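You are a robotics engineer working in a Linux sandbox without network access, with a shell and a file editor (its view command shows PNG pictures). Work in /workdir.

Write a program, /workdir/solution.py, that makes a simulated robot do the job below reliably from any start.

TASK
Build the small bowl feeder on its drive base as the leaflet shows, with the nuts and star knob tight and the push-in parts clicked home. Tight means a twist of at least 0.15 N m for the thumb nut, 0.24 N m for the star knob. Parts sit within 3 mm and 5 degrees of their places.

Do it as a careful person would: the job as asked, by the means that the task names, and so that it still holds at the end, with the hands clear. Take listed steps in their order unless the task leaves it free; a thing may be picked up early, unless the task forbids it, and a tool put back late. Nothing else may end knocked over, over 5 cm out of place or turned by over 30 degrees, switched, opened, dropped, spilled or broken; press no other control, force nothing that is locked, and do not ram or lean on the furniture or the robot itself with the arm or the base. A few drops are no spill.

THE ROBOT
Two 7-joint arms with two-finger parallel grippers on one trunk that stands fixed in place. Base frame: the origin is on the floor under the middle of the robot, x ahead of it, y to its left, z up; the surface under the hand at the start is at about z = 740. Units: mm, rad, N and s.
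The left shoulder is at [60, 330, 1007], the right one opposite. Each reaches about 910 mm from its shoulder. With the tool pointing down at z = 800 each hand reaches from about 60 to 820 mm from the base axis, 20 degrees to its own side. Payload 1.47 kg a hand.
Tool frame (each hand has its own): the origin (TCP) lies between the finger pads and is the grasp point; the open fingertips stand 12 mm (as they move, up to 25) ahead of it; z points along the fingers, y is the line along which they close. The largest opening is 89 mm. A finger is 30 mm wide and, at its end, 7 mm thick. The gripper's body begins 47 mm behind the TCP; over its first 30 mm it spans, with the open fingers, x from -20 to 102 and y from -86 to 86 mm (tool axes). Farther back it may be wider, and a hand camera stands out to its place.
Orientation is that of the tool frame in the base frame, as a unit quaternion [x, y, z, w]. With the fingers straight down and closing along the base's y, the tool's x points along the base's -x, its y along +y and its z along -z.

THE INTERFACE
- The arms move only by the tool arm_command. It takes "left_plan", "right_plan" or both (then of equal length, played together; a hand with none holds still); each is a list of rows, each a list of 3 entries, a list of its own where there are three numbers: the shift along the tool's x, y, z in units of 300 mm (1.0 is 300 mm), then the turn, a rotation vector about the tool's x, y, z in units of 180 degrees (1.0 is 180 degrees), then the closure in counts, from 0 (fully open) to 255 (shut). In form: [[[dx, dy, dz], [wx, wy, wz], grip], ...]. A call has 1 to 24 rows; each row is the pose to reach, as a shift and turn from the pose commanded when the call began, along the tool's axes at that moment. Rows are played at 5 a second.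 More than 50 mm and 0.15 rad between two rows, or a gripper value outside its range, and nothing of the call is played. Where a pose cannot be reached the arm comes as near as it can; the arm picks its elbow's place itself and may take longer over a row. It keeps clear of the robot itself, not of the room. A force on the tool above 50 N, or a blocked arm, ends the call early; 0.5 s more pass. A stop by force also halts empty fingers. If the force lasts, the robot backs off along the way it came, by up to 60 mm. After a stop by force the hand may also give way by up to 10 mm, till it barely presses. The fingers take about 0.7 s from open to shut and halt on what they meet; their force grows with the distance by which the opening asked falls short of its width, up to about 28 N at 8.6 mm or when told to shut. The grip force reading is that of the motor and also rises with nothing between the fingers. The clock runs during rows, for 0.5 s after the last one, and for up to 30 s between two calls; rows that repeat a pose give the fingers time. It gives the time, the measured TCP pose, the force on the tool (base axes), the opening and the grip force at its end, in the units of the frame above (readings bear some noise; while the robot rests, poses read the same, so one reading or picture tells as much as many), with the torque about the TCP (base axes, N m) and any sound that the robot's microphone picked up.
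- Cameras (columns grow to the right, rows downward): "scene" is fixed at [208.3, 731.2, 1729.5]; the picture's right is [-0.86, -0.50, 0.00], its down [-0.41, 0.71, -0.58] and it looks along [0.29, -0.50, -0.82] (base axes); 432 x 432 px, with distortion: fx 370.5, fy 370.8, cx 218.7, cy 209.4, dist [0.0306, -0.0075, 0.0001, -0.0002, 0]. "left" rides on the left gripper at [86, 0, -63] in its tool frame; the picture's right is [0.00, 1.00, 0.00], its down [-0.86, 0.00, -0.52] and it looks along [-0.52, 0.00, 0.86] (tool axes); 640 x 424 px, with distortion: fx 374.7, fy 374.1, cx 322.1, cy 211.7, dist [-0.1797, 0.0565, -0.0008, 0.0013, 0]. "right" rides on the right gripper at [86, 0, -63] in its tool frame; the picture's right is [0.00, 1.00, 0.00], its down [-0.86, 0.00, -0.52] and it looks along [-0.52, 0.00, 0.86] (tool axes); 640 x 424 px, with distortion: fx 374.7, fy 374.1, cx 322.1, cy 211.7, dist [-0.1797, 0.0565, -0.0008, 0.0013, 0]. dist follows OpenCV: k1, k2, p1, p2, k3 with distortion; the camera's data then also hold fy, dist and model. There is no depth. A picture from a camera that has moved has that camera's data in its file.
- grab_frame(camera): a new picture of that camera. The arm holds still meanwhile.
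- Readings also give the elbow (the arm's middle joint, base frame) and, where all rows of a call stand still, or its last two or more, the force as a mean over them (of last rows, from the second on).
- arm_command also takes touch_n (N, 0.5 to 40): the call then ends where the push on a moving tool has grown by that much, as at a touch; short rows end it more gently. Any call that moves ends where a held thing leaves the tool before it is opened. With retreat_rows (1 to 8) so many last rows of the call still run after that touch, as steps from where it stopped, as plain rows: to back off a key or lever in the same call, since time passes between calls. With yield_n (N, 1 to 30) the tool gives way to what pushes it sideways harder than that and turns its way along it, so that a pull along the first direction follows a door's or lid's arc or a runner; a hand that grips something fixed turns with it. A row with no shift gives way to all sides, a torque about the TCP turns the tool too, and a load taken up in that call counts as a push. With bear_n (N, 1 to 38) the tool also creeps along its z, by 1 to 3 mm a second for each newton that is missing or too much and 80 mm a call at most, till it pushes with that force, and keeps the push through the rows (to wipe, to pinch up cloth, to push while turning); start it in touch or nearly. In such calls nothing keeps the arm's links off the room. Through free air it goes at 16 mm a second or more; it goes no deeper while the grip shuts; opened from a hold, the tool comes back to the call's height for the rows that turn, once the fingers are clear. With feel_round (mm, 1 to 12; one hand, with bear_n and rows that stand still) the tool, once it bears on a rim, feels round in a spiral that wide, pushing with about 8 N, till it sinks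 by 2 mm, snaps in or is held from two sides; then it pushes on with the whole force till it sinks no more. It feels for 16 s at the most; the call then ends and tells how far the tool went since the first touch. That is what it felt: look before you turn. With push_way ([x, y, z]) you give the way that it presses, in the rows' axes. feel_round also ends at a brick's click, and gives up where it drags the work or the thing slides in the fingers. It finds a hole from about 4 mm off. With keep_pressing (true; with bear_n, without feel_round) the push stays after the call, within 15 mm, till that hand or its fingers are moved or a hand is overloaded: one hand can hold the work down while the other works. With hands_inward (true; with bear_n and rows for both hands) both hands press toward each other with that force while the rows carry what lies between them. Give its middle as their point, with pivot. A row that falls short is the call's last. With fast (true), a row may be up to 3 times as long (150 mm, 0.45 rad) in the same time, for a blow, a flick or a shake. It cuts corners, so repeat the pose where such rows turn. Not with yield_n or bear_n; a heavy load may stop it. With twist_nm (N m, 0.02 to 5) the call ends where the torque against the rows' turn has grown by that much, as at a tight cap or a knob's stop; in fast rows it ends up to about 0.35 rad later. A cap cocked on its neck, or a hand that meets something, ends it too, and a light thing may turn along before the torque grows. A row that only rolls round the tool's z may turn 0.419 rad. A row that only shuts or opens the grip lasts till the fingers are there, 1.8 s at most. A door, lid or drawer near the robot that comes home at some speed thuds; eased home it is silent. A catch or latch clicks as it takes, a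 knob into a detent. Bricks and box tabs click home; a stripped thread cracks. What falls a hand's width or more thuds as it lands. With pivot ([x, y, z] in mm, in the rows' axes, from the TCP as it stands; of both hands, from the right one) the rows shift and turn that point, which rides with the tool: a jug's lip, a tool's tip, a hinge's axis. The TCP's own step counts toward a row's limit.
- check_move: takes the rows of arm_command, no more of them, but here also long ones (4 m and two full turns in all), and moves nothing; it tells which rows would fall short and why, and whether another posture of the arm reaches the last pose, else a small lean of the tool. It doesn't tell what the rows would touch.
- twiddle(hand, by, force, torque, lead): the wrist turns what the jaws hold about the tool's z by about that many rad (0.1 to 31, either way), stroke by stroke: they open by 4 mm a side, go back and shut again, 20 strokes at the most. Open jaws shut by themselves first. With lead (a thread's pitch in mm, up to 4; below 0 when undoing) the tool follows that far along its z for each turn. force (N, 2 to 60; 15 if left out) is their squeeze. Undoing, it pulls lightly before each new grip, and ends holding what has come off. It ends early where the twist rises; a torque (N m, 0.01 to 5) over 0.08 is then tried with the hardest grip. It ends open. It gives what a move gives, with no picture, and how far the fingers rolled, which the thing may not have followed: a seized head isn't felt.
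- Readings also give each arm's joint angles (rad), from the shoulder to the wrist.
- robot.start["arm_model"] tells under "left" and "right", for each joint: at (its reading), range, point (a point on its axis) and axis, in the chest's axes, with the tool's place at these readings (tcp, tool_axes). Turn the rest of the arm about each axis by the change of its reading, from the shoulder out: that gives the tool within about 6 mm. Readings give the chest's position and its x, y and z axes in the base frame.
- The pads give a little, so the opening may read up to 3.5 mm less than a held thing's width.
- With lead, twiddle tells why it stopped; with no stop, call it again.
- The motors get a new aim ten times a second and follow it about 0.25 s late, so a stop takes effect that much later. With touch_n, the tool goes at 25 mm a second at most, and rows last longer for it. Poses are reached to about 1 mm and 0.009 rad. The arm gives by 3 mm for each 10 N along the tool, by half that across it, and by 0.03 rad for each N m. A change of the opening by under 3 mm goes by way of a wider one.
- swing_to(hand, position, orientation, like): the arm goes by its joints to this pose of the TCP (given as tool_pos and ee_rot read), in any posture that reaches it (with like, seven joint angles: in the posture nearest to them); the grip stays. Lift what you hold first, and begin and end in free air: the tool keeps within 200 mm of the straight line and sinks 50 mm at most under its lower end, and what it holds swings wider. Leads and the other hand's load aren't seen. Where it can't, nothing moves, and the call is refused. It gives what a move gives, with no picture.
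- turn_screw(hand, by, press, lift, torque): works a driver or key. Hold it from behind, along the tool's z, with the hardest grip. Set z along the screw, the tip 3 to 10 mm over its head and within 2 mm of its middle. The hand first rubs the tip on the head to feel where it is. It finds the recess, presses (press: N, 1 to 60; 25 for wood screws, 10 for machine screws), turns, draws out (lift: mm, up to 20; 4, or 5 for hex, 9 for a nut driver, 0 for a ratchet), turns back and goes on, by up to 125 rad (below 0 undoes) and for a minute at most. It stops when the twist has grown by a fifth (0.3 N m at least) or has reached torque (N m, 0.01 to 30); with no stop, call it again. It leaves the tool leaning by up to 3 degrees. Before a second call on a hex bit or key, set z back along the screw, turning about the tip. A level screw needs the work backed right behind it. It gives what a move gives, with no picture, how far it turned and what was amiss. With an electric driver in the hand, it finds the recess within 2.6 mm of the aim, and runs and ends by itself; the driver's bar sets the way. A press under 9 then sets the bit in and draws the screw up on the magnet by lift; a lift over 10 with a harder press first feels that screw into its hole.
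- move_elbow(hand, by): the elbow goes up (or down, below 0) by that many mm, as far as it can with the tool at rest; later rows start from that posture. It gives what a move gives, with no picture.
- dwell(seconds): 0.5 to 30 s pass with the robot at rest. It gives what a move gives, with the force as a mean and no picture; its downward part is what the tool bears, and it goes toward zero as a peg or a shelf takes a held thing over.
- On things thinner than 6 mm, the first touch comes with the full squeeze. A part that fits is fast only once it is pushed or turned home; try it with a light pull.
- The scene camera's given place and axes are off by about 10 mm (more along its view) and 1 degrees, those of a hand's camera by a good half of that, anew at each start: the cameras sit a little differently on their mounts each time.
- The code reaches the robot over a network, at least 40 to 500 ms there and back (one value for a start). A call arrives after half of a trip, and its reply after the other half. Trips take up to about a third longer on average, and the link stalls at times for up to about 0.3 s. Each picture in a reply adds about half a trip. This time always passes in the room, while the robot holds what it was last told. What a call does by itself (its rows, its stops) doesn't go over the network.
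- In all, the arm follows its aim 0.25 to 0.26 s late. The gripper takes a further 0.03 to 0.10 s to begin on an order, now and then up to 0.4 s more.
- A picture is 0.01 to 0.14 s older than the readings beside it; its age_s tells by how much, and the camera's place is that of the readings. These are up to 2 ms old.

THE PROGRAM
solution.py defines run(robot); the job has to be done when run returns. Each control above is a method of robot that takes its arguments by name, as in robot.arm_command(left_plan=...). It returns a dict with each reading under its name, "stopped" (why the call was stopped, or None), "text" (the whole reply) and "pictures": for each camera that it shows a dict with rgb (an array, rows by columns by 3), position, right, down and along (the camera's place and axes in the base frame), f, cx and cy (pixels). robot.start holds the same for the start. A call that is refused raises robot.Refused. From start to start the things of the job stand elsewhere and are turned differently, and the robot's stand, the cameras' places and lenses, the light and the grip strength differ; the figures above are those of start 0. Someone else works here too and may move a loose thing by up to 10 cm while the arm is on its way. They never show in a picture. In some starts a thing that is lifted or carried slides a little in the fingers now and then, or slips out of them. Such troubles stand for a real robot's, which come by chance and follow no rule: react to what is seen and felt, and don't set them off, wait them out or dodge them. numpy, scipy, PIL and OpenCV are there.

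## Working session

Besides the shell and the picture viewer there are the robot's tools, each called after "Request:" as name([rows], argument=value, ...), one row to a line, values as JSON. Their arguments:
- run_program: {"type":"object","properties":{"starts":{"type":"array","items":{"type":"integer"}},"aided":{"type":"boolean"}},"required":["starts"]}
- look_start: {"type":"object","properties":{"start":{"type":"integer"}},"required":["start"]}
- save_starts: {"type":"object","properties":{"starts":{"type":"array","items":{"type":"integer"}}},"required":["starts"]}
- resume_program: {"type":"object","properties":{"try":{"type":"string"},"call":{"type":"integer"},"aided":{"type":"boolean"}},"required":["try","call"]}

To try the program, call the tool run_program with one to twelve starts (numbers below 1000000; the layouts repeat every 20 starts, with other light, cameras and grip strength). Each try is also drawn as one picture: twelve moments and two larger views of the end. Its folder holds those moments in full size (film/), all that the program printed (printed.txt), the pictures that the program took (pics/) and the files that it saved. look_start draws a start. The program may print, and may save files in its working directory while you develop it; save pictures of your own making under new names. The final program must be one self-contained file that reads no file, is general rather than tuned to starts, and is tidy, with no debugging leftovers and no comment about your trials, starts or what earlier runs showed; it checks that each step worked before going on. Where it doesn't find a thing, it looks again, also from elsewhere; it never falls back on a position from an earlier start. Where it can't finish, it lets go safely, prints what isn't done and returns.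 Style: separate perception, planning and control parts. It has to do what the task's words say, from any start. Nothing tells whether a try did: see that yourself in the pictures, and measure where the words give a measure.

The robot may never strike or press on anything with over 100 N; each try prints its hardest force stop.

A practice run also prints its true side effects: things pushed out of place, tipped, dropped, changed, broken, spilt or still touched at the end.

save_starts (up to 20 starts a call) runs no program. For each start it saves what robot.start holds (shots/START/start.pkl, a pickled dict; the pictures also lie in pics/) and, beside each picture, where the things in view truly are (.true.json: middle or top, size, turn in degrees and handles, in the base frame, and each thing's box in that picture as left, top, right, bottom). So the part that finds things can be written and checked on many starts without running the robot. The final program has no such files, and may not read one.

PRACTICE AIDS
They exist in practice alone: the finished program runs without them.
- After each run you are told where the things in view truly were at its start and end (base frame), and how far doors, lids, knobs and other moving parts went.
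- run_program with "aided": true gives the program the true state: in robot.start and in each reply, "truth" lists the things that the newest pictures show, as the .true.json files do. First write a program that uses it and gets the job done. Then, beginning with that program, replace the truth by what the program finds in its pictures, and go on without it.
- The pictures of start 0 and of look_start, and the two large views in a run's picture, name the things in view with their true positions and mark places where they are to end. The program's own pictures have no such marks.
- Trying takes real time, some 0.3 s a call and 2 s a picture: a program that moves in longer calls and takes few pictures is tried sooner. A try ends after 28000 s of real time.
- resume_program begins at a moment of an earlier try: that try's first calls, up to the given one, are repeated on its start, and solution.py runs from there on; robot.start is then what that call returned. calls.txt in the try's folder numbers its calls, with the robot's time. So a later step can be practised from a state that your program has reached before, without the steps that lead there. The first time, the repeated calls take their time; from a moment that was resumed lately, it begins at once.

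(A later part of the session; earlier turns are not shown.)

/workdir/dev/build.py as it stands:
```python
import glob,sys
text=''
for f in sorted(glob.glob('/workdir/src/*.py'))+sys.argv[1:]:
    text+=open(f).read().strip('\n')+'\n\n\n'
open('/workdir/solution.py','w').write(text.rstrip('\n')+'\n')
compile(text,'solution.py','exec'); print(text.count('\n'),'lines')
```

```bash
cd /workdir && cat src/85_builder.py
```

```text
class Builder:
    """Works through the leaflet. Each round looks at where the step's part is and does what comes next for it."""
    ROUNDS = 14             # for any one step
    AWKWARD = 7.0           # the cost above which a part is rather set down on the way

    def __init__(self, robot):
        self.link = Link(robot)
        self.hands = {hand.arm: hand for hand in (Hand(self.link, side) for side in ("left", "right"))}
        self.bench, self.steps = Bench(list(self.hands.values())), leaflet_steps()
        self.parts, self.fast = {}, set()       # each step's part; the steps whose part has clicked or is tight
        self.failures, self.missing = [], set()
        # The parts that were last set down on the way, pressed on, and found to offer no grip.
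        self.staged = self.pressed = self.beyond_grip = None

    def undone(self):
        return [step for step in self.steps if step not in self.parts or not self.parts[step].fitted or self.parts[step].lost]

    def build(self):
        for hand in self.hands.values():
            hand.swing(hand.arm.waiting)
        self.bench.survey()
        rounds = Counter()
        while self.undone() or self.found_wanting():
            step = self.undone()[0]
            rounds[step] += 1
            if rounds[step] > self.ROUNDS:
                raise Stuck(f"the {step.shape.name} could not be fitted")
            try:
                self.find_lost(self.part_for(step))
                if step is self.undone()[0]:
                    self.advance(step, self.parts[step])
            except Trouble as trouble:
                print(f"{step.shape.name}: {trouble}; trying again")

    def found_wanting(self):
        """Looks the finished feeder over, and tells whether a part has come out of its place."""
        views = self.bench.round_feeder(330, (2.1, 0.0, -2.1))
        self.bench.check_parts(self.bench.known(), views, self.bench.base.middle)
        return bool(self.undone())

    def find_lost(self, needed):
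        """Looks for all lost parts, since the hands have to keep clear of them; only the one needed has to turn up."""
        for part in sorted(self.bench.things, key=lambda thing: thing is not needed):
            if part.lost and (part is needed or part not in self.missing):
                self.bench.relocate(part)
                if part.lost:
                    self.missing.add(part)
            if needed.lost:
                raise Stuck(f"the {needed.shape.name} is nowhere to be seen")

    def part_for(self, step):
        if step not in self.parts:
            spare = [thing for thing in self.bench.things if thing.shape is step.shape and thing not in self.parts.values()]
            self.parts[step] = min(spare, key=lambda thing: (thing.lost, distance(thing.pose, self.seat(step))))
            self.failures, self.link.latched = [], False
        return self.parts[step]

    def seat(self, step):
        """Where a step's part belongs, given where the parts under it really are."""
        seat = self.bench.base.pose @ step.seat
        if not step.rests_on:
            return seat
        tops = [under.shape.corners[under.shape.corners[:, 2] > 0.5 * under.shape.height] for under in step.rests_on]
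        ideal = np.vstack([place(self.bench.base.pose @ under.seat, top) for under, top in zip(step.rests_on, tops)])
        real = np.vstack([place(self.parts[under].pose, top) for under, top in zip(step.rests_on, tops)])
        turn = Rotation.align_vectors(real - real.mean(0), ideal - ideal.mean(0))[0]
        position = real.mean(0) + turn.apply(seat[:3, 3] - ideal.mean(0))
        return upright(*position[:2], seat[2, 3], yaw_of(seat) + np.clip(turn.as_rotvec()[2], -0.015, 0.015))

    def progress(self, step, part):
        """Whether a part has entered its seat, whether it sits square in it, and whether it is home."""
        seat = self.seat(step)
        *aside, height = part.pose[:3, 3] - seat[:3, 3]
        angle = np.arccos(part.pose[2, 2].clip(-1, 1)) if step.pitch else part.deviation(seat)[1]
        entered = np.hypot(*aside) < 3.5 and -3 < height < step.entry - 1.5 and angle < 0.2
        square = entered and np.hypot(*aside) < 2.2 and angle < 0.07
        return entered, square, square and abs(height) < 2

    def advance(self, step, part):
        entered, square, home = self.progress(step, part)
        if not entered:
            self.fast.discard(step)
        elif step.clicks and self.link.latched:
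            self.fast.add(step)
        if home and (step in self.fast or not (step.clicks or step.pitch)):
            part.fitted, part.pose = True, self.aligned(step, part.pose)
            for held in (step, *step.secures) if step.secures else ():
                self.parts[held].captive = True
            print(f"{step.shape.name}: fitted")
        elif entered and step.pitch:
            self.tighten(step, part)
        elif square and step.clicks and part.score > 0.37 and self.pressed is not part:
            self.press_home(step, part)
        else:
            self.fetch(step, part)

    def aligned(self, step, actual):
        """Of the poses that look like the actual one, that nearest to the step's seat."""
        turn = yaw_of(self.seat(step)) - yaw_of(actual)
        return actual @ upright(yaw=turn - (wrap(turn, 2 * PI / step.shape.fold) if step.shape.fold else 0))

    def planner(self, part):
        return Planner(list(self.hands), self.bench.table, self.bench.known(part), self.failures)

    def carry_route(self, part, plan, start, rise):
        load = self.hands[plan.arm].load or Thing(part.shape, inverse(plan.grasp.pose))
        return plan_route(plan.arm, Obstacles(self.bench.known(part)), self.bench.table, start, shifted(plan.goal, rise * UP),
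                          (plan.grasp.pinch.width,) * 2, load)

    def workable(self, part, plans, rise, dearest=np.inf):
        """The first of the plans for which there are ways to the part and from there to its goal."""
        for plan in itertools.islice(itertools.takewhile(lambda plan: plan.cost < dearest, plans), 25):
            hand, hover = self.hands[plan.arm], backed_off(plan.pick, plan.grasp.standoff)
            if (self.carry_route(part, plan, plan.pick, rise) is not None
                    and (hand.load or self.bench.route(hand, hover, plan.grasp.opening) is not None)):
                return plan
        return None

    def at_seat(self, step, part):
        return distance(part.pose, self.seat(step)) < step.entry and part.pose[2, 2] > 0.9

    def choose(self, step, part):
        """A plan for a part, if there is one, and whether it ends in the seat or on open table."""
        planner, seat = self.planner(part), self.seat(step)
        if self.at_seat(step, part) or part.shape.slender or part.standing and self.staged is part:
            dearest = np.inf
        else:
            dearest = self.AWKWARD * part.standing
        for plans, to_seat, limit in ((planner.to_seat, True, dearest), (planner.to_table, False, np.inf), (planner.to_seat, True, np.inf)):
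            plan = limit and self.workable(part, plans(part, seat), step.rise if to_seat else part.shape.clearance, limit)
            if plan:
                return plan, to_seat
        return None, False

    def fetch(self, step, part):
        """Takes a part to its seat or, if it cannot go there as it lies, stands it on open table."""
        plan, to_seat = self.choose(step, part)
        if plan:
            self.beyond_grip = None
            self.transfer(step, part, plan, to_seat)
        elif self.beyond_grip is not part:
            self.beyond_grip, part.lost = part, True
            raise Trouble("there is no way to grip it")
        else:
            self.make_room(step, part)

    def make_room(self, step, part):
        """Moves aside the nearest of the loose parts round one that the hands cannot get at."""
        loose = [thing for thing in self.bench.known(part) if thing.shape in PINCHES and not thing.fitted]
        for other in sorted(loose, key=lambda thing: distance(thing.pose, part.pose)):
            if distance(other.pose, part.pose) < Planner.ELBOW_ROOM:
                plans = self.planner(other).to_table(other, self.seat(step), clear_of=part)
                if plan := self.workable(other, plans, other.shape.clearance):
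                    return self.transfer(step, other, plan, False)
        raise Stuck(f"the hands cannot get at the {part.shape.name}")

    def transfer(self, step, part, plan, to_seat):
        hand, sagging = self.hands[plan.arm], np.hypot(*(part.middle - plan.pick[:3, 3])[:2]) > 40
        at_seat = self.at_seat(step, part)
        self.pick_up(part, plan)
        self.fast.discard(step)
        self.pressed, self.link.latched = None, self.link.latched and at_seat
        try:
            if to_seat:
                self.try_seat(step, part, plan, sagging)
            if hand.load:
                self.set_down(step, part, None if to_seat else plan, replace(plan.grasp, pose=inverse(hand.load.pose)), hand)
        except Slipped:
            part.pose, part.lost, hand.load = hand.tool @ hand.load.pose, True, None
            raise
        except Trouble:
            if hand.load:
                part.pose = hand.abandon()
            part.lost = True
            raise

    def pick_up(self, part, plan):
        hand, grasp = self.hands[plan.arm], plan.grasp
        self.failures.append(plan.pick)
        self.bench.travel(hand, backed_off(plan.pick, grasp.standoff), grasp.opening)
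        goal = self.bench.confirm(part, hand) @ plan.pick
        if distance(goal, plan.pick) > 4:
            self.failures.pop()
            raise Trouble("it has been moved")
        try:
            hand.approach(goal)
            hand.grip(part.shape, grasp, goal)
        except Trouble:
            part.lost = len(self.failures) > 1
            raise
        self.failures.pop()

    def carry(self, part, plan, rise, sagging):
        """Carries the load to a little over its goal, and looks how it hangs in the fingers there."""
        hand = self.hands[plan.arm]
        way = self.carry_route(part, plan, hand.tool, rise)
        if way is None:
            raise Trouble("there is no way to carry it")
        hand.follow(way[:1], way[1:], [shifted(plan.goal, rise * UP)])
        view = hand.look()
        hand.load = refine_held(hand.load, view, self.bench.table, self.bench.known(part), sagging)
        return view

    def try_seat(self, step, part, plan, sagging):
        """Carries the load to its seat and fits it there; if that fails it stays in the hand."""
        hand = self.hands[plan.arm]
        turn = inverse(self.seat(step)) @ plan.goal @ inverse(plan.grasp.pose)
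        try:
            view = self.carry(part, plan, step.rise, sagging)
            tolerable = 0.07 if part.shape.slender and not sagging else 0.25
            if hand.load.deviation(inverse(plan.grasp.pose))[1] > tolerable or not plan.grasp.fits(hand.opening):
                raise Trouble("it has shifted in the fingers")
            self.remeasure([view], part, [Thing(part.shape, hand.tool @ hand.load.pose)])
            hand.insert(self.seat(step) @ turn, step)
        except Slipped:
            raise
        except Trouble as trouble:
            print(f"{step.shape.name}: {trouble}; setting it down")
            self.failures.append(plan.goal)
            return
        part.pose = hand.tool @ hand.load.pose
        hand.let_go(plan.grasp)
        self.inspect(step, part, hand)

    def set_down(self, step, part, plan, grasp, hand):
        """Stands the load on the table, by a plan or wherever there is room."""
        if plan is None:
            part.pose = hand.tool @ inverse(grasp.pose)
            plans = self.planner(part).to_table(replace(part), self.seat(step), (hand, grasp))
            plan = self.workable(part, plans, part.shape.clearance)
        if plan is None:
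            raise Trouble("there is no way to the table")
        self.carry(part, plan, part.shape.clearance, part.shape.slender)
        if part.shape.slender and (hand.tool @ hand.load.pose)[2, 2] > 0.95:
            hand.stand_load()
        else:
            hand.feel(shifted(plan.goal, -1 * UP), 2.5, 2.5)
        released = hand.tool @ hand.load.pose
        part.pose, self.staged = released, part
        hand.let_go(grasp)
        part.pose = upright(*released[:2, 3], TABLE_Z, yaw_of(released))
        seen = refine(part, [hand.look()], self.bench.known(part), doubts=(12, 6, 3, 2, 1.5, 1, 1))
        part.pose, part.lost = seen.pose, released[2, 2] < 0.9 or seen.score < 0.42

    def remeasure(self, views, part, covers=()):
        """Corrects the poses of the fitted parts that others are still to rest on."""
        for under in {under for step in self.undone() for under in step.rests_on} - set(self.undone()):
            thing = self.parts[under]
            seen = refine_seated(thing, views, self.bench.known(thing, *[part] * len(covers)) + list(covers))
            if seen.score > 0.33 and seen.seen > 200 and distance(seen.pose, thing.pose) < 2.5:
                thing.pose = halfway(thing.pose, seen.pose)

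    def inspect(self, step, part, hand):
        """Looks how a part sits that has been let go of in its seat; if it may have caught askew, from more sides."""
        views, seat, others = [hand.look()], self.seat(step), self.bench.known(part)
        spins = (0, 0.35, -0.35) if step.pitch and part.shape.fold else (0,)
        seen = refine_placed(part, views, others, seat, spins)
        entered, _, home = np.all([self.progress(step, part), self.progress(step, seen)], 0)
        if step.clicks or seen.score < 0.3 or not (entered if step.pitch else home):
            views += self.bench.looks_at(part.middle, 170 + part.shape.extent, (1.2, -1.2), [hand], part)
            seen = refine_placed(part, views, others, seat, spins)
            askew, clicked = refine_askew(seen, views, others), step.clicks and self.link.latched
            seen = max(seen, askew, key=lambda fit: fit.score - 0.08 * (fit is askew) + 0.2 * (clicked and self.progress(step, fit)[2]))
        part.pose, part.score, part.lost = seen.pose, seen.score, seen.score < 0.27
        self.remeasure(views, part)

    def from_above(self, part, tools, grasp):
        """Brings the best hand over the best of some poses of the tool, as upright as its reach allows, and gives both."""
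        planner = self.planner(part)
        choices = [(cost + 0.3 * abs(wrist) + distance(hand.tool, tool) / 300, hand, tool) for arm, hand in self.hands.items()
                   for tool, cost, wrist in planner.stances(arm.tipped(tools, 0.06), grasp, [arm], arm.HOVER_TIP)[arm]]
        for _, hand, tool in sorted(choices, key=lambda choice: choice[0]):
            hover = hand.arm.hover(tool, grasp.standoff)
            if self.bench.route(hand, hover, grasp.opening) is not None:
                self.bench.travel(hand, hover, grasp.opening)
                return hand, tool
        raise Trouble("no hand gets at it")

    def tighten(self, step, part):
        """Screws down a part that sits on its stud."""
        seat, pinch = self.seat(step), PINCHES[part.shape][0]
        grasp = Grasp(part.shape, pinch, pointing_down(pinch.point + (fingertip(pinch.width) - pinch.depth + 1.5) * UP, 0), 0)
        at = upright(*seat[:2, 3], part.pose[2, 3], yaw_of(part.pose))
        hand, tool = self.from_above(part, at @ symmetries(part.shape) @ grasp.pose, grasp)
        hand.approach(tool)
        if hand.screw(shifted(tool, seat[:3, 3] - at[:3, 3]), step):
            self.fast.add(step)
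        part.pose = upright(*seat[:3, 3], yaw_of(hand.tool @ inverse(grasp.pose)))
        hand.draw_back(grasp)
        self.inspect(step, part, hand)

    def press_home(self, step, part):
        """Presses on a part that has entered its seat but has not clicked."""
        seat, top = self.seat(step), (0, 0, part.shape.height)
        grasp = Grasp(part.shape, Pinch(top, "round", 0, 0), pointing_down(top + fingertip(0) * UP, 0), 0)
        hand, tool = self.from_above(part, upright(*part.pose[:3, 3]) @ symmetries(KNOB) @ grasp.pose, grasp)
        hand.press(shifted(tool, (seat[2, 3] - part.pose[2, 3]) * UP))
        self.pressed = part
        hand.draw_back(grasp)
        hand.set_fingers(60)
        self.inspect(step, part, hand)

    def withdraw(self):
        """Takes both hands away, having let go of anything that they still hold."""
        for hand in self.hands.values():
            with suppress(Trouble):
                if hand.load:
                    hand.abandon()
                self.bench.park(hand)


def run(robot):
    builder = Builder(robot)
    try:
        builder.build()
    except (Trouble, Stuck) as trouble:
        print(f"Stopping: {trouble}.")
    builder.withdraw()
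    undone = [step.shape.name for step in builder.undone()]
    print("Not fitted: " + ", ".join(undone) + "." if undone else "The feeder is built.")
```

```bash
cd /workdir && cat src/70_hand.py src/60_grasps.py
```

```text
# ======================================================================================
# Control
# ======================================================================================

class Trouble(Exception):
    """Something that did not work out as planned."""


class Slipped(Trouble):
    """A part has left the fingers."""


class Stuck(Exception):
    """The job cannot go on."""


class Link:
    """The robot, its latest readings, and whether the last catch that it heard took or let go."""

    def __init__(self, robot):
        self.robot, self.reading, self.latched = robot, robot.start, False

    def call(self, control, **arguments):
        try:
            self.reading = getattr(self.robot, control)(**arguments)
        except self.robot.Refused as refusal:
            raise Trouble(f"{control} was refused: {refusal}") from refusal
        for sound in re.findall("snap|pop", str(self.reading.get("heard"))):
            self.latched = sound == "snap"
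        return self.reading


class Hand:
    """One arm with its gripper and its camera."""
    SHUT = 255
    GIVE = np.array([0.15, 0.15, 0.3])      # mm by which the arm yields for each newton
    HOPS = np.array([[np.cos(2.4 * k), np.sin(2.4 * k), 0] for k in range(20)]) * 0.8 * np.sqrt(np.c_[:20])

    def __init__(self, link, side):
        self.link, self.side = link, side
        chest = np.eye(4)
        chest[:3] = np.c_[np.transpose(link.reading["chest axes"]), link.reading["chest position"]]
        self.arm = Arm(link.reading["arm_model"][side], chest)
        self.camera = Camera()
        self.closure = 0
        self.load = None        # the part in the fingers, with its pose in the tool's frame

    def read(self, name):
        return self.link.reading[f"{self.side}_{name}"]

    @property
    def tool(self):
        return pose(self.read("tool_pos"), Rotation.from_quat(self.read("ee_rot")).as_rotvec())

    @property
    def opening(self):
        return self.read("gripper_width")

    def look(self):
        """A picture, taken once the arm has come fully to rest."""
        self.link.call("dwell", seconds=0.5)
        picture = self.link.robot.grab_frame(camera=self.side)["pictures"][self.side]
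        return View(picture, self.camera, self.tool, self.opening)

    def play(self, way, **options):
        """Passes through poses of the tool, and tells whether nothing stopped it."""
        for first in range(0, len(way), 23):
            into = inverse(self.tool)
            rows = [[((into @ tool)[:3, 3] / 300).tolist(), (rotation_vector(into @ tool) / PI).tolist(), self.closure]
                    for tool in way[first:first + 23]]
            stopped = self.link.call("arm_command", **{f"{self.side}_plan": rows}, **options)["stopped"]
            if self.load and (self.opening < 1.5 or "left the tool" in str(stopped)):
                raise Slipped(f"the {self.load.shape.name} slipped out of the fingers")
            if stopped:
                return False
        return True

    def follow(self, *legs):
        """Goes through free air, with a short halt after each leg so as not to cut the corner."""
        way, end = [], self.tool
        for leg in legs:
            rows = paced([end, *leg], 24 if self.load else 44)
            way, end = way + rows + rows[-1:] * (len(rows) > 1), rows[-1]
        through = self.play(way)
        if through and distance(self.tool, end) > 4:
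            through = self.play(straight(self.tool, end, 20) + [end]) and distance(self.tool, end) < 10
        if not through:
            raise Trouble(f"the {self.side} arm did not get through: {self.link.reading['stopped'] or 'out of reach'}")

    def settle(self, goal):
        """Corrects the pose till the readings show the goal."""
        for _ in range(3):
            if distance(self.tool, goal) < 0.5 and np.linalg.norm(rotation_vector(inverse(self.tool) @ goal)) < 0.006:
                break
            self.play(straight(self.tool, goal, 20) + [goal])

    def feel(self, goal, force, step):
        """Goes straight towards a pose till it meets that much force; tells whether it met none."""
        return self.play(straight(self.tool, goal, step), touch_n=force)

    def swing(self, goal):
        """Goes to a pose by the joints, which also brings the elbow back up."""
        self.link.call("swing_to", hand=self.side, position=goal[:3, 3].tolist(), like=self.arm.solve(goal[None])[0][0].tolist(),
                       orientation=Rotation.from_matrix(goal[:3, :3]).as_quat().tolist())

    def aim_fingers(self, opening):
        self.closure = int(np.clip(round(self.SHUT * (1 - opening / FULL_OPENING)), 0, self.SHUT))

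    def set_fingers(self, opening):
        self.aim_fingers(opening)
        self.play([self.tool])

    def approach(self, goal):
        """Brings the empty fingers to a pose along their own line, minding any touch."""
        lined_up = self.arm.hover(goal, -place(inverse(goal), self.tool[:3, 3])[2])
        if distance(self.tool, lined_up) > 1.5:
            self.follow([lined_up])
        if self.feel(goal, 5, 5.0):
            self.settle(goal)
        elif distance(self.tool, goal) > 1.5:
            self.follow([lined_up])
            raise Trouble("the fingers met something on their way in")

    def grip(self, shape, grasp, goal):
        """Shuts the fingers, which have been brought to a goal, on a part."""
        self.set_fingers(0)
        if not grasp.fits(self.opening):
            width = self.opening
            self.let_go(grasp)
            raise Trouble(f"the fingers shut to {width:.0f} mm, which does not fit the {shape.name}")
        miss = inverse(self.tool) @ goal
        self.load = Thing(shape, pose(miss[:3, 3] * [1, 0, 1], rotation_vector(miss) * [0, 1, 0]) @ inverse(grasp.pose))

    def let_go(self, grasp):
        """Opens the fingers and draws them back clear of the part."""
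        self.load = None
        self.set_fingers(grasp.opening)
        self.draw_back(grasp)

    def draw_back(self, grasp):
        self.follow([self.arm.hover(self.tool, grasp.standoff)])

    def stand_load(self):
        """Rights the load, and lowers it till its foot touches the table."""
        at, axis = self.tool[:3, 3], (self.tool @ self.load.pose)[:3, 2]
        righted = pose(at, turned_down(-axis).as_rotvec()) @ pose(-at) @ self.tool
        self.settle(righted)
        self.feel(shifted(righted, (TABLE_Z - self.load.shape.clearance - (righted @ self.load.pose)[2, 3]) * UP), 2.5, 2.5)

    def abandon(self):
        """Lowers the load till it rests on whatever is under it, lets go and rises. Gives where it was left."""
        load, self.load, start = self.load, None, self.tool
        self.feel(shifted(start, (TABLE_Z - start[2, 3]) * UP), 3, 4.0)
        left = self.tool @ load.pose
        self.set_fingers(self.opening + SPARE_OPENING)
        self.feel(shifted(start, 30 * UP), 10, 5.0)
        return left

    def give_way(self, least):
        """Yields to the force on the tool, if it is over the least that matters."""
        force = np.array(self.read("ft_force"))
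        if np.linalg.norm(force) > least:
            self.play([shifted(self.tool, self.GIVE * force)])

    def push(self, goal, force):
        """Pushes down to a little below a pose's height, giving way to what presses from the side."""
        sideways = np.array(self.read("ft_force")) * [1, 1, 0]
        down = min(0.0, goal[2, 3] - self.tool[2, 3]) - 2 - self.GIVE[2] * force
        self.feel(shifted(self.tool, self.GIVE * sideways * (np.linalg.norm(sideways) > 2) + down * UP), force, 1.5)
        self.give_way(6)

    def insert(self, seat, step):
        """Lowers the load into its seat; where it lands on the rim, tries again a little to the side."""
        goal, rim = seat @ inverse(self.load.pose), max(step.entry, step.passage)
        hover, self.link.latched = rim + 2.5, False

        def height():
            return self.tool[2, 3] - goal[2, 3]

        def entered():
            return self.link.latched and step.clicks or height() < step.entry - (2.8 if step.clicks else 3.5)
        if not self.feel(shifted(goal, hover * UP), 3, 3.0):
            hover = max(hover, height() + 2.5)
        for hop in self.HOPS:
            self.settle(shifted(goal, hop + hover * UP))
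            if self.feel(shifted(goal, hop - 5 * UP), 3, 2.5) and not (self.link.latched or step.passage):
                raise Trouble(f"the {step.shape.name} met nothing in its seat")
            for force in (8, 12) if step.clicks else (5, 5):
                if not entered() and height() < step.entry - 0.3:
                    self.push(goal, force)
            if entered() and (step.pitch or self.push_home(goal, step.clicks)):
                return
            hover, early = max(step.entry, height()) + 2.5, height() - rim
            self.follow([shifted(self.tool, (hover - height()) * UP)])
            if early > 8:
                self.load.pose = inverse(self.tool) @ shifted(self.tool @ self.load.pose, -early * UP)
                raise Trouble(f"the {step.shape.name} has slid down in the fingers")
        raise Trouble(f"the {step.shape.name} did not find its seat")

    def push_home(self, goal, clicks):
        """Pushes ever harder till the load is down or has clicked. Tells whether it may be let go."""
        for force in (8, 12, 16, 20, 26):
            self.push(goal, force)
            down = self.tool[2, 3] < goal[2, 3] + 2.5
            if self.link.latched if clicks else down:
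                return True
        if clicks and self.load.shape.slender:
            raise Trouble(f"the {self.load.shape.name} did not click, and might topple if let go")
        return down or not clicks

    def press(self, goal):
        """Presses straight down with shut fingertips, which stand just over a part, till it clicks or goes no deeper."""
        self.feel(shifted(goal, -2 * UP), 3, 3.0)
        for force in (12, 20, 26):
            self.feel(shifted(goal, -(2 + self.GIVE[2] * force) * UP), force, 1.5)
            if self.link.latched:
                break

    def screw(self, home, step):
        """Turns a part between the open fingers till it is tight; home is where the tool will then be."""
        height = self.tool[2, 3] - home[2, 3]
        for _ in range(5):
            reply = self.link.call("twiddle", hand=self.side, by=20.0, lead=step.pitch, torque=step.torque)
            self.aim_fingers(self.opening)
            if reply["stopped"]:
                return "torque" in reply["stopped"]
            height = max(0.0, height - step.pitch * abs(reply["fingers rolled"]) / (2 * PI))
            self.settle(shifted(home, height * UP) @ upright(yaw=yaw_of(inverse(home) @ self.tool)))
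        return False
LEANS = np.radians([*range(-180, 180, 15), *(face + lean for face in (-90, 0, 90) for lean in (-26, -21, -7, 7, 21, 26))])
SKEWS = np.radians([0, -8, 8, -16, 16, -24, 24])
RELEASES = np.array([pose(turn=(side, 0, 0)) @ pointing_down((0, 0, 0), 0, lean)
                     for side in (0, 0.6, -0.6) for lean in np.radians(range(-75, 46, 15))])


@dataclass(eq=False)
class Grasp:
    """A way to hold a kind of part: the tool's pose in the part's frame."""
    shape: Shape
    pinch: Pinch
    pose: np.ndarray
    cost: float
    firm: bool = True

    @property
    def opening(self):
        return self.pinch.width + SPARE_OPENING if self.pinch.width else 0.0

    def fits(self, opening):
        """Whether fingers that have shut to an opening can be holding the part in this way."""
        return abs(opening - self.pinch.width) < 2.5 + 0.08 * self.pinch.width

    @cached_property
    def possible(self):
        """Whether the hand keeps clear of the part itself."""
        lowest = place(self.pose, hand_points(self.pinch.width)[0])[:, 2].min()
        gaps = box_gaps(place(inverse(self.pose), self.shape.skin), self.opening)
        return lowest >= self.pinch.floor and (gaps >= np.minimum(LEAST_GAPS, 3)).all()

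    @cached_property
    def standoff(self):
        """How far back the hand has to be for its fingers to be well clear of the part."""
        rear = place(inverse(self.pose), self.shape.corners)[:, 2].min()
        return float(np.clip(fingertip(self.opening) - rear + 25, 50, 85))


def symmetries(shape):
    count = shape.fold or 24
    return np.array([upright(yaw=k * 2 * PI / count) for k in range(count)])


@cache
def grasps(shape):
    """All grasps of a shape that differ by more than its symmetry.

    They cost more off the middle of the pads, and with the pads skew to the part's faces, which gains reach."""
    found = []
    for rank, pinch in enumerate(PINCHES[shape]):
        yaws = {"x": [90, 270], "y": [0, 180], "z": [0, 180], "round": range(0, 360, 20)}[pinch.axis]
        yaws = [yaw for yaw in yaws if yaw < 360 / (shape.fold or 24)]
        holds = [(across, depth, abs(across) / 4.5 + 2.5 * (1 - depth / pinch.depth) + 0.3 * rank)
                 for across in (0, 6, -6, 11, -11) for depth in {pinch.depth, max(2.2, pinch.depth / 2), 2.2}]
        leans = LEANS if shape.fold or pinch.axis != "z" else [0.0]
        for yaw, lean, skew, (across, depth, cost) in itertools.product(np.radians(yaws), leans, SKEWS, holds):
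            if not skew or not across and pinch.axis != "round":
                tool = pose(pinch.point, (PI / 2 * (pinch.axis == "z"), 0, 0)) @ pointing_down((0, 0, 0), yaw, lean) @ pose(turn=(skew, 0, 0))
                found.append(Grasp(shape, pinch, tool @ pose((across, 0, depth - fingertip(pinch.width))),
                                   cost + 30 * abs(skew), pinch.firm and not skew))
    return found


def posture_cost(tools, width):
    """The cost of the tool's lean; infinite where it leans too far or would meet the table."""
    lean, sideways = np.arccos(-tools[:, 2, 2].clip(-1, 1)), np.abs(np.arcsin(tools[:, 2, 1].clip(-1, 1)))
    cost = np.where((lean < 1.33) & (sideways < 0.65), 1.5 * lean + 2.5 * lean ** 2 + 2 * sideways, np.inf)
    return np.where((table_gaps(tools, width) >= LEAST_GAPS).all(1), cost, np.inf)


def levelled(part):
    """A part's pose, spun about its own axis till its y axis is level if the part is round."""
    return part.pose @ upright(yaw=np.arctan2(part.pose[2, 1], part.pose[2, 0]) * (part.shape.fold == 0))


def set_downs(grasp):
    """Ways to let a held part go just over the table, as the part's poses over the origin with their costs.

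    Upright is best; leaning so little that it rights itself comes next, and lying is last."""
    shape = grasp.shape
    foot = shape.corners[shape.corners[:, 2] < 0.1, :2]
    foot = np.ptp(foot, axis=0).min() / 2
    parts = np.concatenate([[grasp.pose], RELEASES]) @ inverse(grasp.pose)
    sink = TABLE_Z - (parts[:, 2, :3] @ shape.corners.T).min(1) - parts[:, 2, 3]
    parts[:, 2, 3] += sink
    drop = (LEAST_GAPS + 0.7 - table_gaps(parts @ grasp.pose, grasp.pinch.width)).max(1).clip(0)
    parts[:, 2, 3] += drop
    parts[:, :2, 3] = -(parts[:, :3, :3] @ shape.centre)[:, :2]
    tilt = np.arccos(parts[:, 2, 2].clip(-1, 1))
    cost = (np.minimum(14 * (tilt / np.arctan2(foot, shape.centre[2])) ** 2, 18 + 2 * tilt) + 30 * (tilt - 1.45).clip(0)
            + np.where(drop < 14, drop / (1 + foot / 4), np.inf) + posture_cost(parts @ grasp.pose, grasp.pinch.width))
    return parts[np.isfinite(cost)], cost[np.isfinite(cost)]


@dataclass
class Transfer:
    """The carrying of a part: by which arm, how held, and the tool's poses at both ends."""
    arm: Arm
    grasp: Grasp
    pick: np.ndarray
    goal: np.ndarray
    cost: float


def cheapest_first(options, patience=60):
    """Plans in about the order of their cost, from options that give their least cost and a maker of plans."""
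    waiting = []
    for least, make in sorted((option for option in options if np.isfinite(option[0])), key=lambda option: option[0]):
        while waiting and waiting[0].cost < least + 1.5:
            yield waiting.pop(0)
        plans = make()
        if plans is not None:
            waiting, patience = sorted(waiting + plans, key=lambda plan: plan.cost), patience - 1
        if not patience:
            break
    yield from waiting


class Planner:
    """Chooses how a part is to be held and carried, among the other things on the table."""
    ELBOW_ROOM = 260.0      # how far from a part another may still be in the arm's way

    def __init__(self, arms, table, others, failures):
        self.arms, self.table, self.others, self.obstacles = arms, table, others, Obstacles(others)
        self.failures = failures        # poses of the tool at which something went wrong

    def stances(self, tools, grasp, arms, tip=0.0):
        """For each arm, those of the tool's poses that it can take and, tipping so far, leave, with their costs and wrist angles."""
        costs = posture_cost(tools, grasp.pinch.width)
        tools, costs = tools[np.isfinite(costs)], costs[np.isfinite(costs)]
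        for failed in self.failures:
            costs += 2 * ((np.linalg.norm(tools[:, :3, 3] - failed[:3, 3], axis=1) < 25)
                          & ((tools[:, :3, :3] * failed[:3, :3]).sum((1, 2)) > 2.8))

        @cache
        def room(k):
            return crowding(np.min([self.obstacles.gaps(backed_off(tools[k], by), grasp.opening) for by in (0, 35, grasp.standoff)], 0))
        found = {arm: [] for arm in self.arms}
        for arm in arms:
            near = np.flatnonzero(arm.within_span(tools))
            if len(near):
                joints, possible = arm.solve(np.vstack([tools[near], arm.tipped(backed_off(tools[near], grasp.standoff), tip)]))
                gaps = self.obstacles.link_gaps(arm, joints)
                possible = (possible & (gaps > 0)).reshape(2, -1).all(0)
                strains = (arm.strain(joints) + 6 * (1 - gaps / 30) ** 2).reshape(2, -1).max(0)
                found[arm] = [(tools[k], costs[k] + strain + room(k), wrist) for k, reached, strain, wrist
                              in zip(near, possible, strains, joints[:, 6]) if reached and np.isfinite(room(k))]
        return found

    def blindness(self, tool, grasp):
        """The cost of a pose from which other things hide the place of the load's foot from the hand's camera."""
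        around = place(tool @ inverse(grasp.pose), circle(2 * grasp.shape.radius, 40, sides=8))
        return 3.0 * any(hidden(around, (tool @ MOUNT)[:3, 3], other).any() for other in self.others)

    def transfers(self, grasp, picks, goals, extra=0.0, holder=None):
        """The best few pairs of poses for picking up and putting down, or None if it cannot be picked up so.

        A holder has picked up already."""
        if not (holder or any(arm.within_span(picks).any() for arm in self.arms) and grasp.possible):
            return None
        starts = {holder.arm: [(holder.tool, 0.0, 0.0)]} if holder else self.stances(picks, grasp, self.arms)
        if not any(starts.values()):
            return None
        ends = self.stances(goals, grasp, [arm for arm in starts if starts[arm]])
        if grasp.shape.slender:
            ends = {arm: [(goal, cost + self.blindness(goal, grasp), wrist) for goal, cost, wrist in ends[arm]] for arm in ends}
        plans = [Transfer(arm, grasp, pick, goal, grasp.cost + extra + cost + more + 0.2 * abs(wrist - later))
                 for arm in starts for pick, cost, wrist in starts[arm] for goal, more, later in ends[arm]]
        return sorted(plans, key=lambda plan: plan.cost)[::3][:4]

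    @staticmethod
    def least(places, grasp):
        return posture_cost(places @ grasp.pose, grasp.pinch.width).min()

    def to_seat(self, part, seat):
        """Plans that take a part straight to its seat."""
        turns = symmetries(part.shape)
        picks, seats = levelled(part) @ turns, seat @ turns
        return cheapest_first((grasp.cost + self.least(picks, grasp) + self.least(seats[:1], grasp),
                               partial(self.transfers, grasp, picks @ grasp.pose, seats @ grasp.pose))
                              for grasp in grasps(part.shape) if grasp.firm and grasp.pose[2, 2] < -0.2)

    def free_spots(self, part, seat, clear_of):
        """Open places on the table, handy for an arm that reaches the seat well, with their costs."""
        points = grid(self.table + [[100], [-100]], 20.0).reshape(-1, 3)
        half = part.shape.radius if part.pose[2, 2] > 0.9 and part.shape.height < 100 else part.shape.extent
        cost = np.hypot(*(points - part.middle)[:, :2].T) / 200 + np.hypot(*(points - seat[:3, 3])[:, :2].T) / 500
        for room, dearer in ((25, 99), (45, 2), (70, 1), (110, 0.6)):
            cost += dearer * (self.obstacles.height(points, round(half + room)) > TABLE_Z + 1)
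        cost += np.min([sum((np.abs(np.hypot(*(at - arm.shoulder)[..., :2].T) - 480) - slack).clip(0) / 25
                            for at, slack in ((points, 130), (seat[:3, 3], 220))) for arm in self.arms], 0)
        if clear_of:
            cost += 99 * (np.hypot(*(points - clear_of.middle)[:, :2].T) < self.ELBOW_ROOM + 20)
        spots = []
        for k in np.argsort(cost):
            if len(spots) < 6 and cost[k] < 50 and all(np.linalg.norm(points[k] - spot) > 90 for spot, _ in spots):
                spots.append((points[k], cost[k]))
        return spots

    def to_table(self, part, seat, held=None, clear_of=None):
        """Plans that stand a part on open table, or bring it nearer to that. Held is a hand with its grasp.

        A part that is left lying has its top away from the robot, which suits the wrist for standing it up."""
        picks, spots, options = levelled(part) @ symmetries(part.shape), self.free_spots(part, seat, clear_of), []
        spins = np.array([upright(yaw=yaw) for yaw in np.arange(12) * PI / 6])

        def plans(grasp, down, cost):
            found, downs = [], spins @ down
            downs = downs[(downs[:, 0, 2] > -0.05) | (down[2, 2] > 0.7)]
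            for spot, dearer in spots:
                more = self.transfers(grasp, picks @ grasp.pose, pose(spot) @ downs @ grasp.pose, cost + dearer, held and held[0])
                if more is None or len(found) > 4:
                    return found or None
                found += more
            return found
        for grasp in [held[1]] if held else grasps(part.shape):
            least = 0.0 if held else self.least(picks, grasp)
            if np.isfinite(least):
                downs, costs = set_downs(grasp)
                for k in np.argsort(costs)[:8 if held else 2]:
                    rest = costs[k] - self.least(downs[k][None], grasp)
                    options.append((grasp.cost + least + costs[k], partial(plans, grasp, downs[k], rest)))
        return cheapest_first(options)
```

```bash
cd /workdir && cat /tmp/b2.py; cat src/00_head.py | head -50; sed -n 1,40p src/20_kit.py
```

```text
import sys; sys.path.insert(0,'/workdir/dev')
from drops import *
def g(name):
    b=state(name); res=[]
    for step in b.steps:
        part=b.part_for(step); seat=b.seat(step)
        if part.shape.slender:
            t0=time.time(); p,s=b.choose(step,part)
            if not p: res.append('NONE')
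            else:
                way=b.carry_route(part,p,p.pick,step.rise)
                res.append('%s c%.1f g%.1f y%d>%d l%d bl%d top%d %.0fs'%(b.hands[p.arm].side[0]+'ts'[s],p.cost,p.grasp.cost,np.degrees(yaw_of(p.pick)),np.degrees(yaw_of(p.goal)),lean(p.pick),b.planner(part).blindness(p.goal,p.grasp),(way@inverse(p.grasp.pose))[:,2,3].max()-740,time.time()-t0))
        part.pose=seat; part.fitted=True
    return name[-2:]+' %s '%b.bench.base.pose[:2,3].round()+' | '.join(res)
if __name__=='__main__':
    cv2.setNumThreads(1)
    names={}
    for d in sorted(glob.glob('/workdir/runs/02[0234]_*')): names[int(d.split('start')[1])%20]=os.path.basename(d)
    with Pool(2) as p:
        for r in p.imap(g,list(names.values())): print(r,flush=True)
"""Builds the small bowl feeder on its drive base.

The file has five parts: the shapes of the kit, perception (finding those shapes in
the hand cameras' pictures), planning (reach and clearance), control (moving, gripping,
fitting, screwing) and the job itself. Lengths are in mm, angles in rad, forces in N,
and poses are 4 x 4 matrices in the robot's base frame.
"""
import itertools
import re
from collections import Counter
from contextlib import suppress
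from dataclasses import dataclass, replace
from functools import cache, cached_property, partial

import cv2
import numpy as np
from scipy.spatial import ConvexHull, KDTree
from scipy.spatial.transform import Rotation

PI = np.pi
TABLE_Z = 740.0
UP = np.array([0.0, 0.0, 1.0])


def pose(position=(0, 0, 0), turn=(0, 0, 0)):
    """A pose from a position and a rotation vector."""
    result = np.eye(4)
    result[:3, :3] = cv2.Rodrigues(np.asarray(turn, float))[0]
    result[:3, 3] = position
    return result


def poses_of(turns, positions):
    """A stack of poses from rotation matrices and positions."""
    result = np.tile(np.eye(4), (len(positions), 1, 1))
    result[:, :3, :3], result[:, :3, 3] = turns, positions
    return result


def upright(x=0.0, y=0.0, z=0.0, yaw=0.0):
    c, s = np.cos(yaw), np.sin(yaw)
    return np.array([[c, -s, 0, x], [s, c, 0, y], [0, 0, 1, z], [0, 0, 0, 1.0]])


def inverse(frame):
    result = np.eye(4)
    result[:3, :3] = frame[:3, :3].T
    result[:3, 3] = -frame[:3, 3] @ frame[:3, :3]
    return result

@dataclass(eq=False)
class Shape:
    """A kind of thing. Its frame has the origin under its axis, on the face that it stands on."""
    name: str
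    solids: list
    key: str                # the colour by which it is first noticed
    fold: int = 1           # how many turns about z look the same; 0 for a round thing
    plain: bool = True      # whether its faces have only the colours given

    def __post_init__(self):
        self.edges = np.vstack([solid.edges() for solid in self.solids])
        self.corners = np.vstack([ring for solid in self.solids for ring in (solid.foot, solid.head)])
        self.radius = np.hypot(*self.corners[:, :2].T).max()
        self.height = self.corners[:, 2].max()
        self.centre = (self.corners.min(0) + self.corners.max(0)) / 2
        self.extent = np.linalg.norm(self.corners - self.centre, axis=1).max()
        self.slender = self.height > 10 * self.radius
        self.clearance = 30 if self.slender else 14     # how far over things it is carried

    @cached_property
    def ends(self):
        """The shape without its long upright edges."""
        ends = replace(self)
        ends.edges = self.edges[abs(self.edges[:, 2] - self.edges[:, 5]) < self.height / 2]
        return ends

    @cached_property
    def skin(self):
        return np.vstack([solid.skin(3.0 if self.radius < 100 else 5.0) for solid in self.solids])

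    @cached_property
    def rests(self):
        """The outward normals of the sides on which it can lie without toppling."""
        planes, middle = ConvexHull(self.corners).equations, self.skin.mean(0)
        feet = middle - planes[:, :3] * (planes @ np.r_[middle, 1])[:, None]
        normals = planes[(feet @ planes[:, :3].T + planes[:, 3]).max(1) < 0.5, :3]
        return unit(np.unique(np.where(normals[:, 2:] < -0.99, -UP, normals).round(4), axis=0))

    @cached_property
    def faces(self):
```

```bash
cd /workdir && export OMP_NUM_THREADS=1 && sed -i 's/circle(2 \* grasp.shape.radius, 40, sides=8)/circle(3 * grasp.shape.radius, 40, sides=8)/' src/60_grasps.py && grep -n "def circle" -A6 src/*.py && head -12 dev/drops.py && python dev/build.py && python dev/names.py solution.py && time python /tmp/b2.py
```

```text
src/10_solids.py:5:def circle(radius, z, x=0.0, y=0.0, sides=24, start=0.0):
src/10_solids.py-6-    angle = start + np.arange(sides) * 2 * PI / sides
src/10_solids.py-7-    return np.c_[x + radius * np.cos(angle), y + radius * np.sin(angle), np.full(sides, z)]
src/10_solids.py-8-
src/10_solids.py-9-
src/10_solids.py-10-def oblong(length, width, z, x=0.0, y=0.0):
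src/10_solids.py-11-    return np.array([[1, 1, 0], [-1, 1, 0], [-1, -1, 0], [1, -1, 0]]) * [length / 2, width / 2, 0] + [x, y, z]
# offline: chains of plans for parts that have fallen somewhere near their way
from fake import *
from multiprocessing import Pool
from scipy.spatial import cKDTree, ConvexHull
HULL={}
def rest(shape,T):
    if shape not in HULL: HULL[shape]=(ConvexHull(shape.corners).equations,shape.skin.mean(0)*[1,1,0.9 if shape is not CONE else 0.65])
    eq,c=HULL[shape]; d=-T[2,:3]; h=-(eq[:,:3]@c+eq[:,3]); d0=d
    for _ in range(30):
        k=np.argmax(eq[:,:3]@d/h); d=eq[k,:3]
    if d[2]<-0.99: d=-UP
    R=Rotation.align_vectors([-UP],[T[:3,:3]@d])[0].as_matrix()@T[:3,:3]
2331 lines
unbound {}
unused ['run']
36 [480.   5.] rs c0.5 g0.0 y58>89 l0 bl0 top61 1s | rs c0.0 g0.0 y-91>-60 l0 bl0 top74 0s | rs c0.1 g0.0 y-90>-90 l0 bl0 top83 0s
57 [630.   5.] rs c0.4 g0.0 y-111>-104 l0 bl0 top102 1s | rs c0.0 g0.0 y-126>-104 l0 bl0 top61 0s | rs c0.1 g0.0 y-90>-89 l0 bl0 top102 1s
58 [580. 105.] rs c0.5 g0.0 y69>90 l0 bl0 top61 0s | rs c0.0 g0.0 y-80>-59 l0 bl0 top61 0s | rs c0.1 g0.0 y-90>-89 l0 bl0 top111 0s
59 [530.   5.] rs c0.5 g0.0 y53>90 l0 bl0 top61 0s | rs c0.0 g0.0 y-81>-59 l0 bl0 top74 0s | rs c0.1 g0.0 y-90>-89 l0 bl0 top111 0s
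60 [530. 155.] rs c0.5 g0.0 y55>90 l0 bl0 top96 0s | rs c0.0 g0.0 y-34>0 l0 bl0 top74 0s | rs c0.2 g0.0 y-90>-89 l0 bl0 top111 0s
45 [480. 105.] rs c0.5 g0.0 y51>90 l0 bl0 top93 0s | rs c0.0 g0.0 y-38>0 l0 bl0 top74 0s | rs c0.1 g0.0 y-90>-89 l0 bl0 top83 0s
49 [480. -45.] rs c0.4 g0.0 y56>90 l0 bl0 top96 0s | rs c0.0 g0.0 y71>105 l0 bl0 top74 0s | rs c0.1 g0.0 y-89>-89 l0 bl0 top77 0s
51 [480. 105.] rs c0.5 g0.0 y51>90 l0 bl0 top61 0s | rs c0.0 g0.0 y126>165 l0 bl0 top74 0s | rs c0.1 g0.0 y-89>-89 l0 bl0 top74 0s
52 [480. -45.] rs c0.5 g0.0 y-126>-89 l0 bl0 top96 0s | rs c0.0 g0.0 y98>135 l0 bl0 top74 0s | rs c0.1 g0.0 y-89>-89 l0 bl0 top74 0s
53 [580.  55.] rs c0.5 g0.0 y57>90 l0 bl0 top96 0s | rs c0.0 g0.0 y102>135 l0 bl0 top61 0s | rs c0.1 g0.0 y-90>-89 l0 bl0 top111 0s
54 [530. -45.] rs c0.4 g0.0 y-116>-104 l0 bl0 top61 0s | rs c0.0 g0.0 y-101>-74 l0 bl0 top74 0s | rs c0.1 g0.0 y-89>-89 l0 bl0 top74 0s
55 [530. 155.] rs c0.5 g0.0 y63>90 l0 bl0 top96 0s | rs c0.0 g0.0 y-101>-74 l0 bl0 top74 0s | rs c0.2 g0.0 y-90>-89 l0 bl0 top111 0s
21 [580.   5.] rs c0.4 g0.0 y-117>-89 l0 bl0 top61 0s | rs c0.0 g0.0 y-42>-14 l0 bl0 top61 0s | rs c0.1 g0.0 y-90>-89 l0 bl0 top111 0s
22 [480.  55.] rs c0.4 g0.0 y58>90 l0 bl0 top96 0s | rs c0.0 g0.0 y118>150 l0 bl0 top61 0s | rs c0.1 g0.0 y-90>-89 l0 bl0 top74 0s
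23 [530. 155.] rs c0.5 g0.0 y55>89 l0 bl0 top96 0s | rs c0.0 g0.0 y130>164 l0 bl0 top74 0s | rs c0.2 g0.0 y-90>-90 l0 bl0 top111 0s
24 [530.   5.] rs c0.5 g0.0 y64>90 l0 bl0 top61 0s | rs c0.0 g0.0 y79>105 l0 bl0 top74 0s | rs c0.1 g0.0 y-89>-89 l0 bl0 top111 0s
26 [580. 105.] rs c0.4 g0.0 y63>90 l0 bl0 top93 0s | rs c0.0 g0.0 y78>105 l0 bl0 top61 0s | rs c0.1 g0.0 y-90>-89 l0 bl0 top111 0s
27 [480.  55.] rs c0.5 g0.0 y49>90 l0 bl0 top96 0s | rs c0.0 g0.0 y-115>-89 l0 bl0 top74 0s | rs c0.1 g0.0 y-89>-89 l0 bl0 top74 0s
28 [580.  55.] rs c0.5 g0.0 y57>90 l0 bl0 top96 0s | rs c0.0 g0.0 y-92>-59 l0 bl0 top61 0s | rs c0.1 g0.0 y-89>-89 l0 bl0 top111 0s
30 [530. 105.] rs c0.5 g0.0 y65>90 l0 bl0 top93 0s | rs c0.0 g0.0 y-99>-74 l0 bl0 top74 0s | rs c0.1 g0.0 y-90>-89 l0 bl0 top102 0s
real	0m12.175s
user	0m22.809s
sys	0m0.483s
```

```bash
cd /workdir && export OMP_NUM_THREADS=1 && (time timeout 300 python /tmp/b.py | cut -c1-260 | tail -22); cp solution.py dev/solution_run027.py; rm -rf dev/src_run027; cp -r src dev/src_run027; grep -c spy solution.py
```

```text
024_start36 
023_start57 relay 14/2.2+0/0.0
024_start58 
024_start59 
024_start60 
024_start45 
023_start49 
024_start51 
023_start52 
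022_start53 
023_start54 switch 7/3.6+1/0.0
023_start55 rail 8/3.5+0/0.0
023_start21 
023_start22 
024_start23 
024_start24 
024_start26 
024_start27 fuse 11/3.7+0/0.0
024_start28 pack 5/0.3+1/0.0
024_start30 
0
real	1m39.472s
user	2m52.933s
sys	0m0.831s
```

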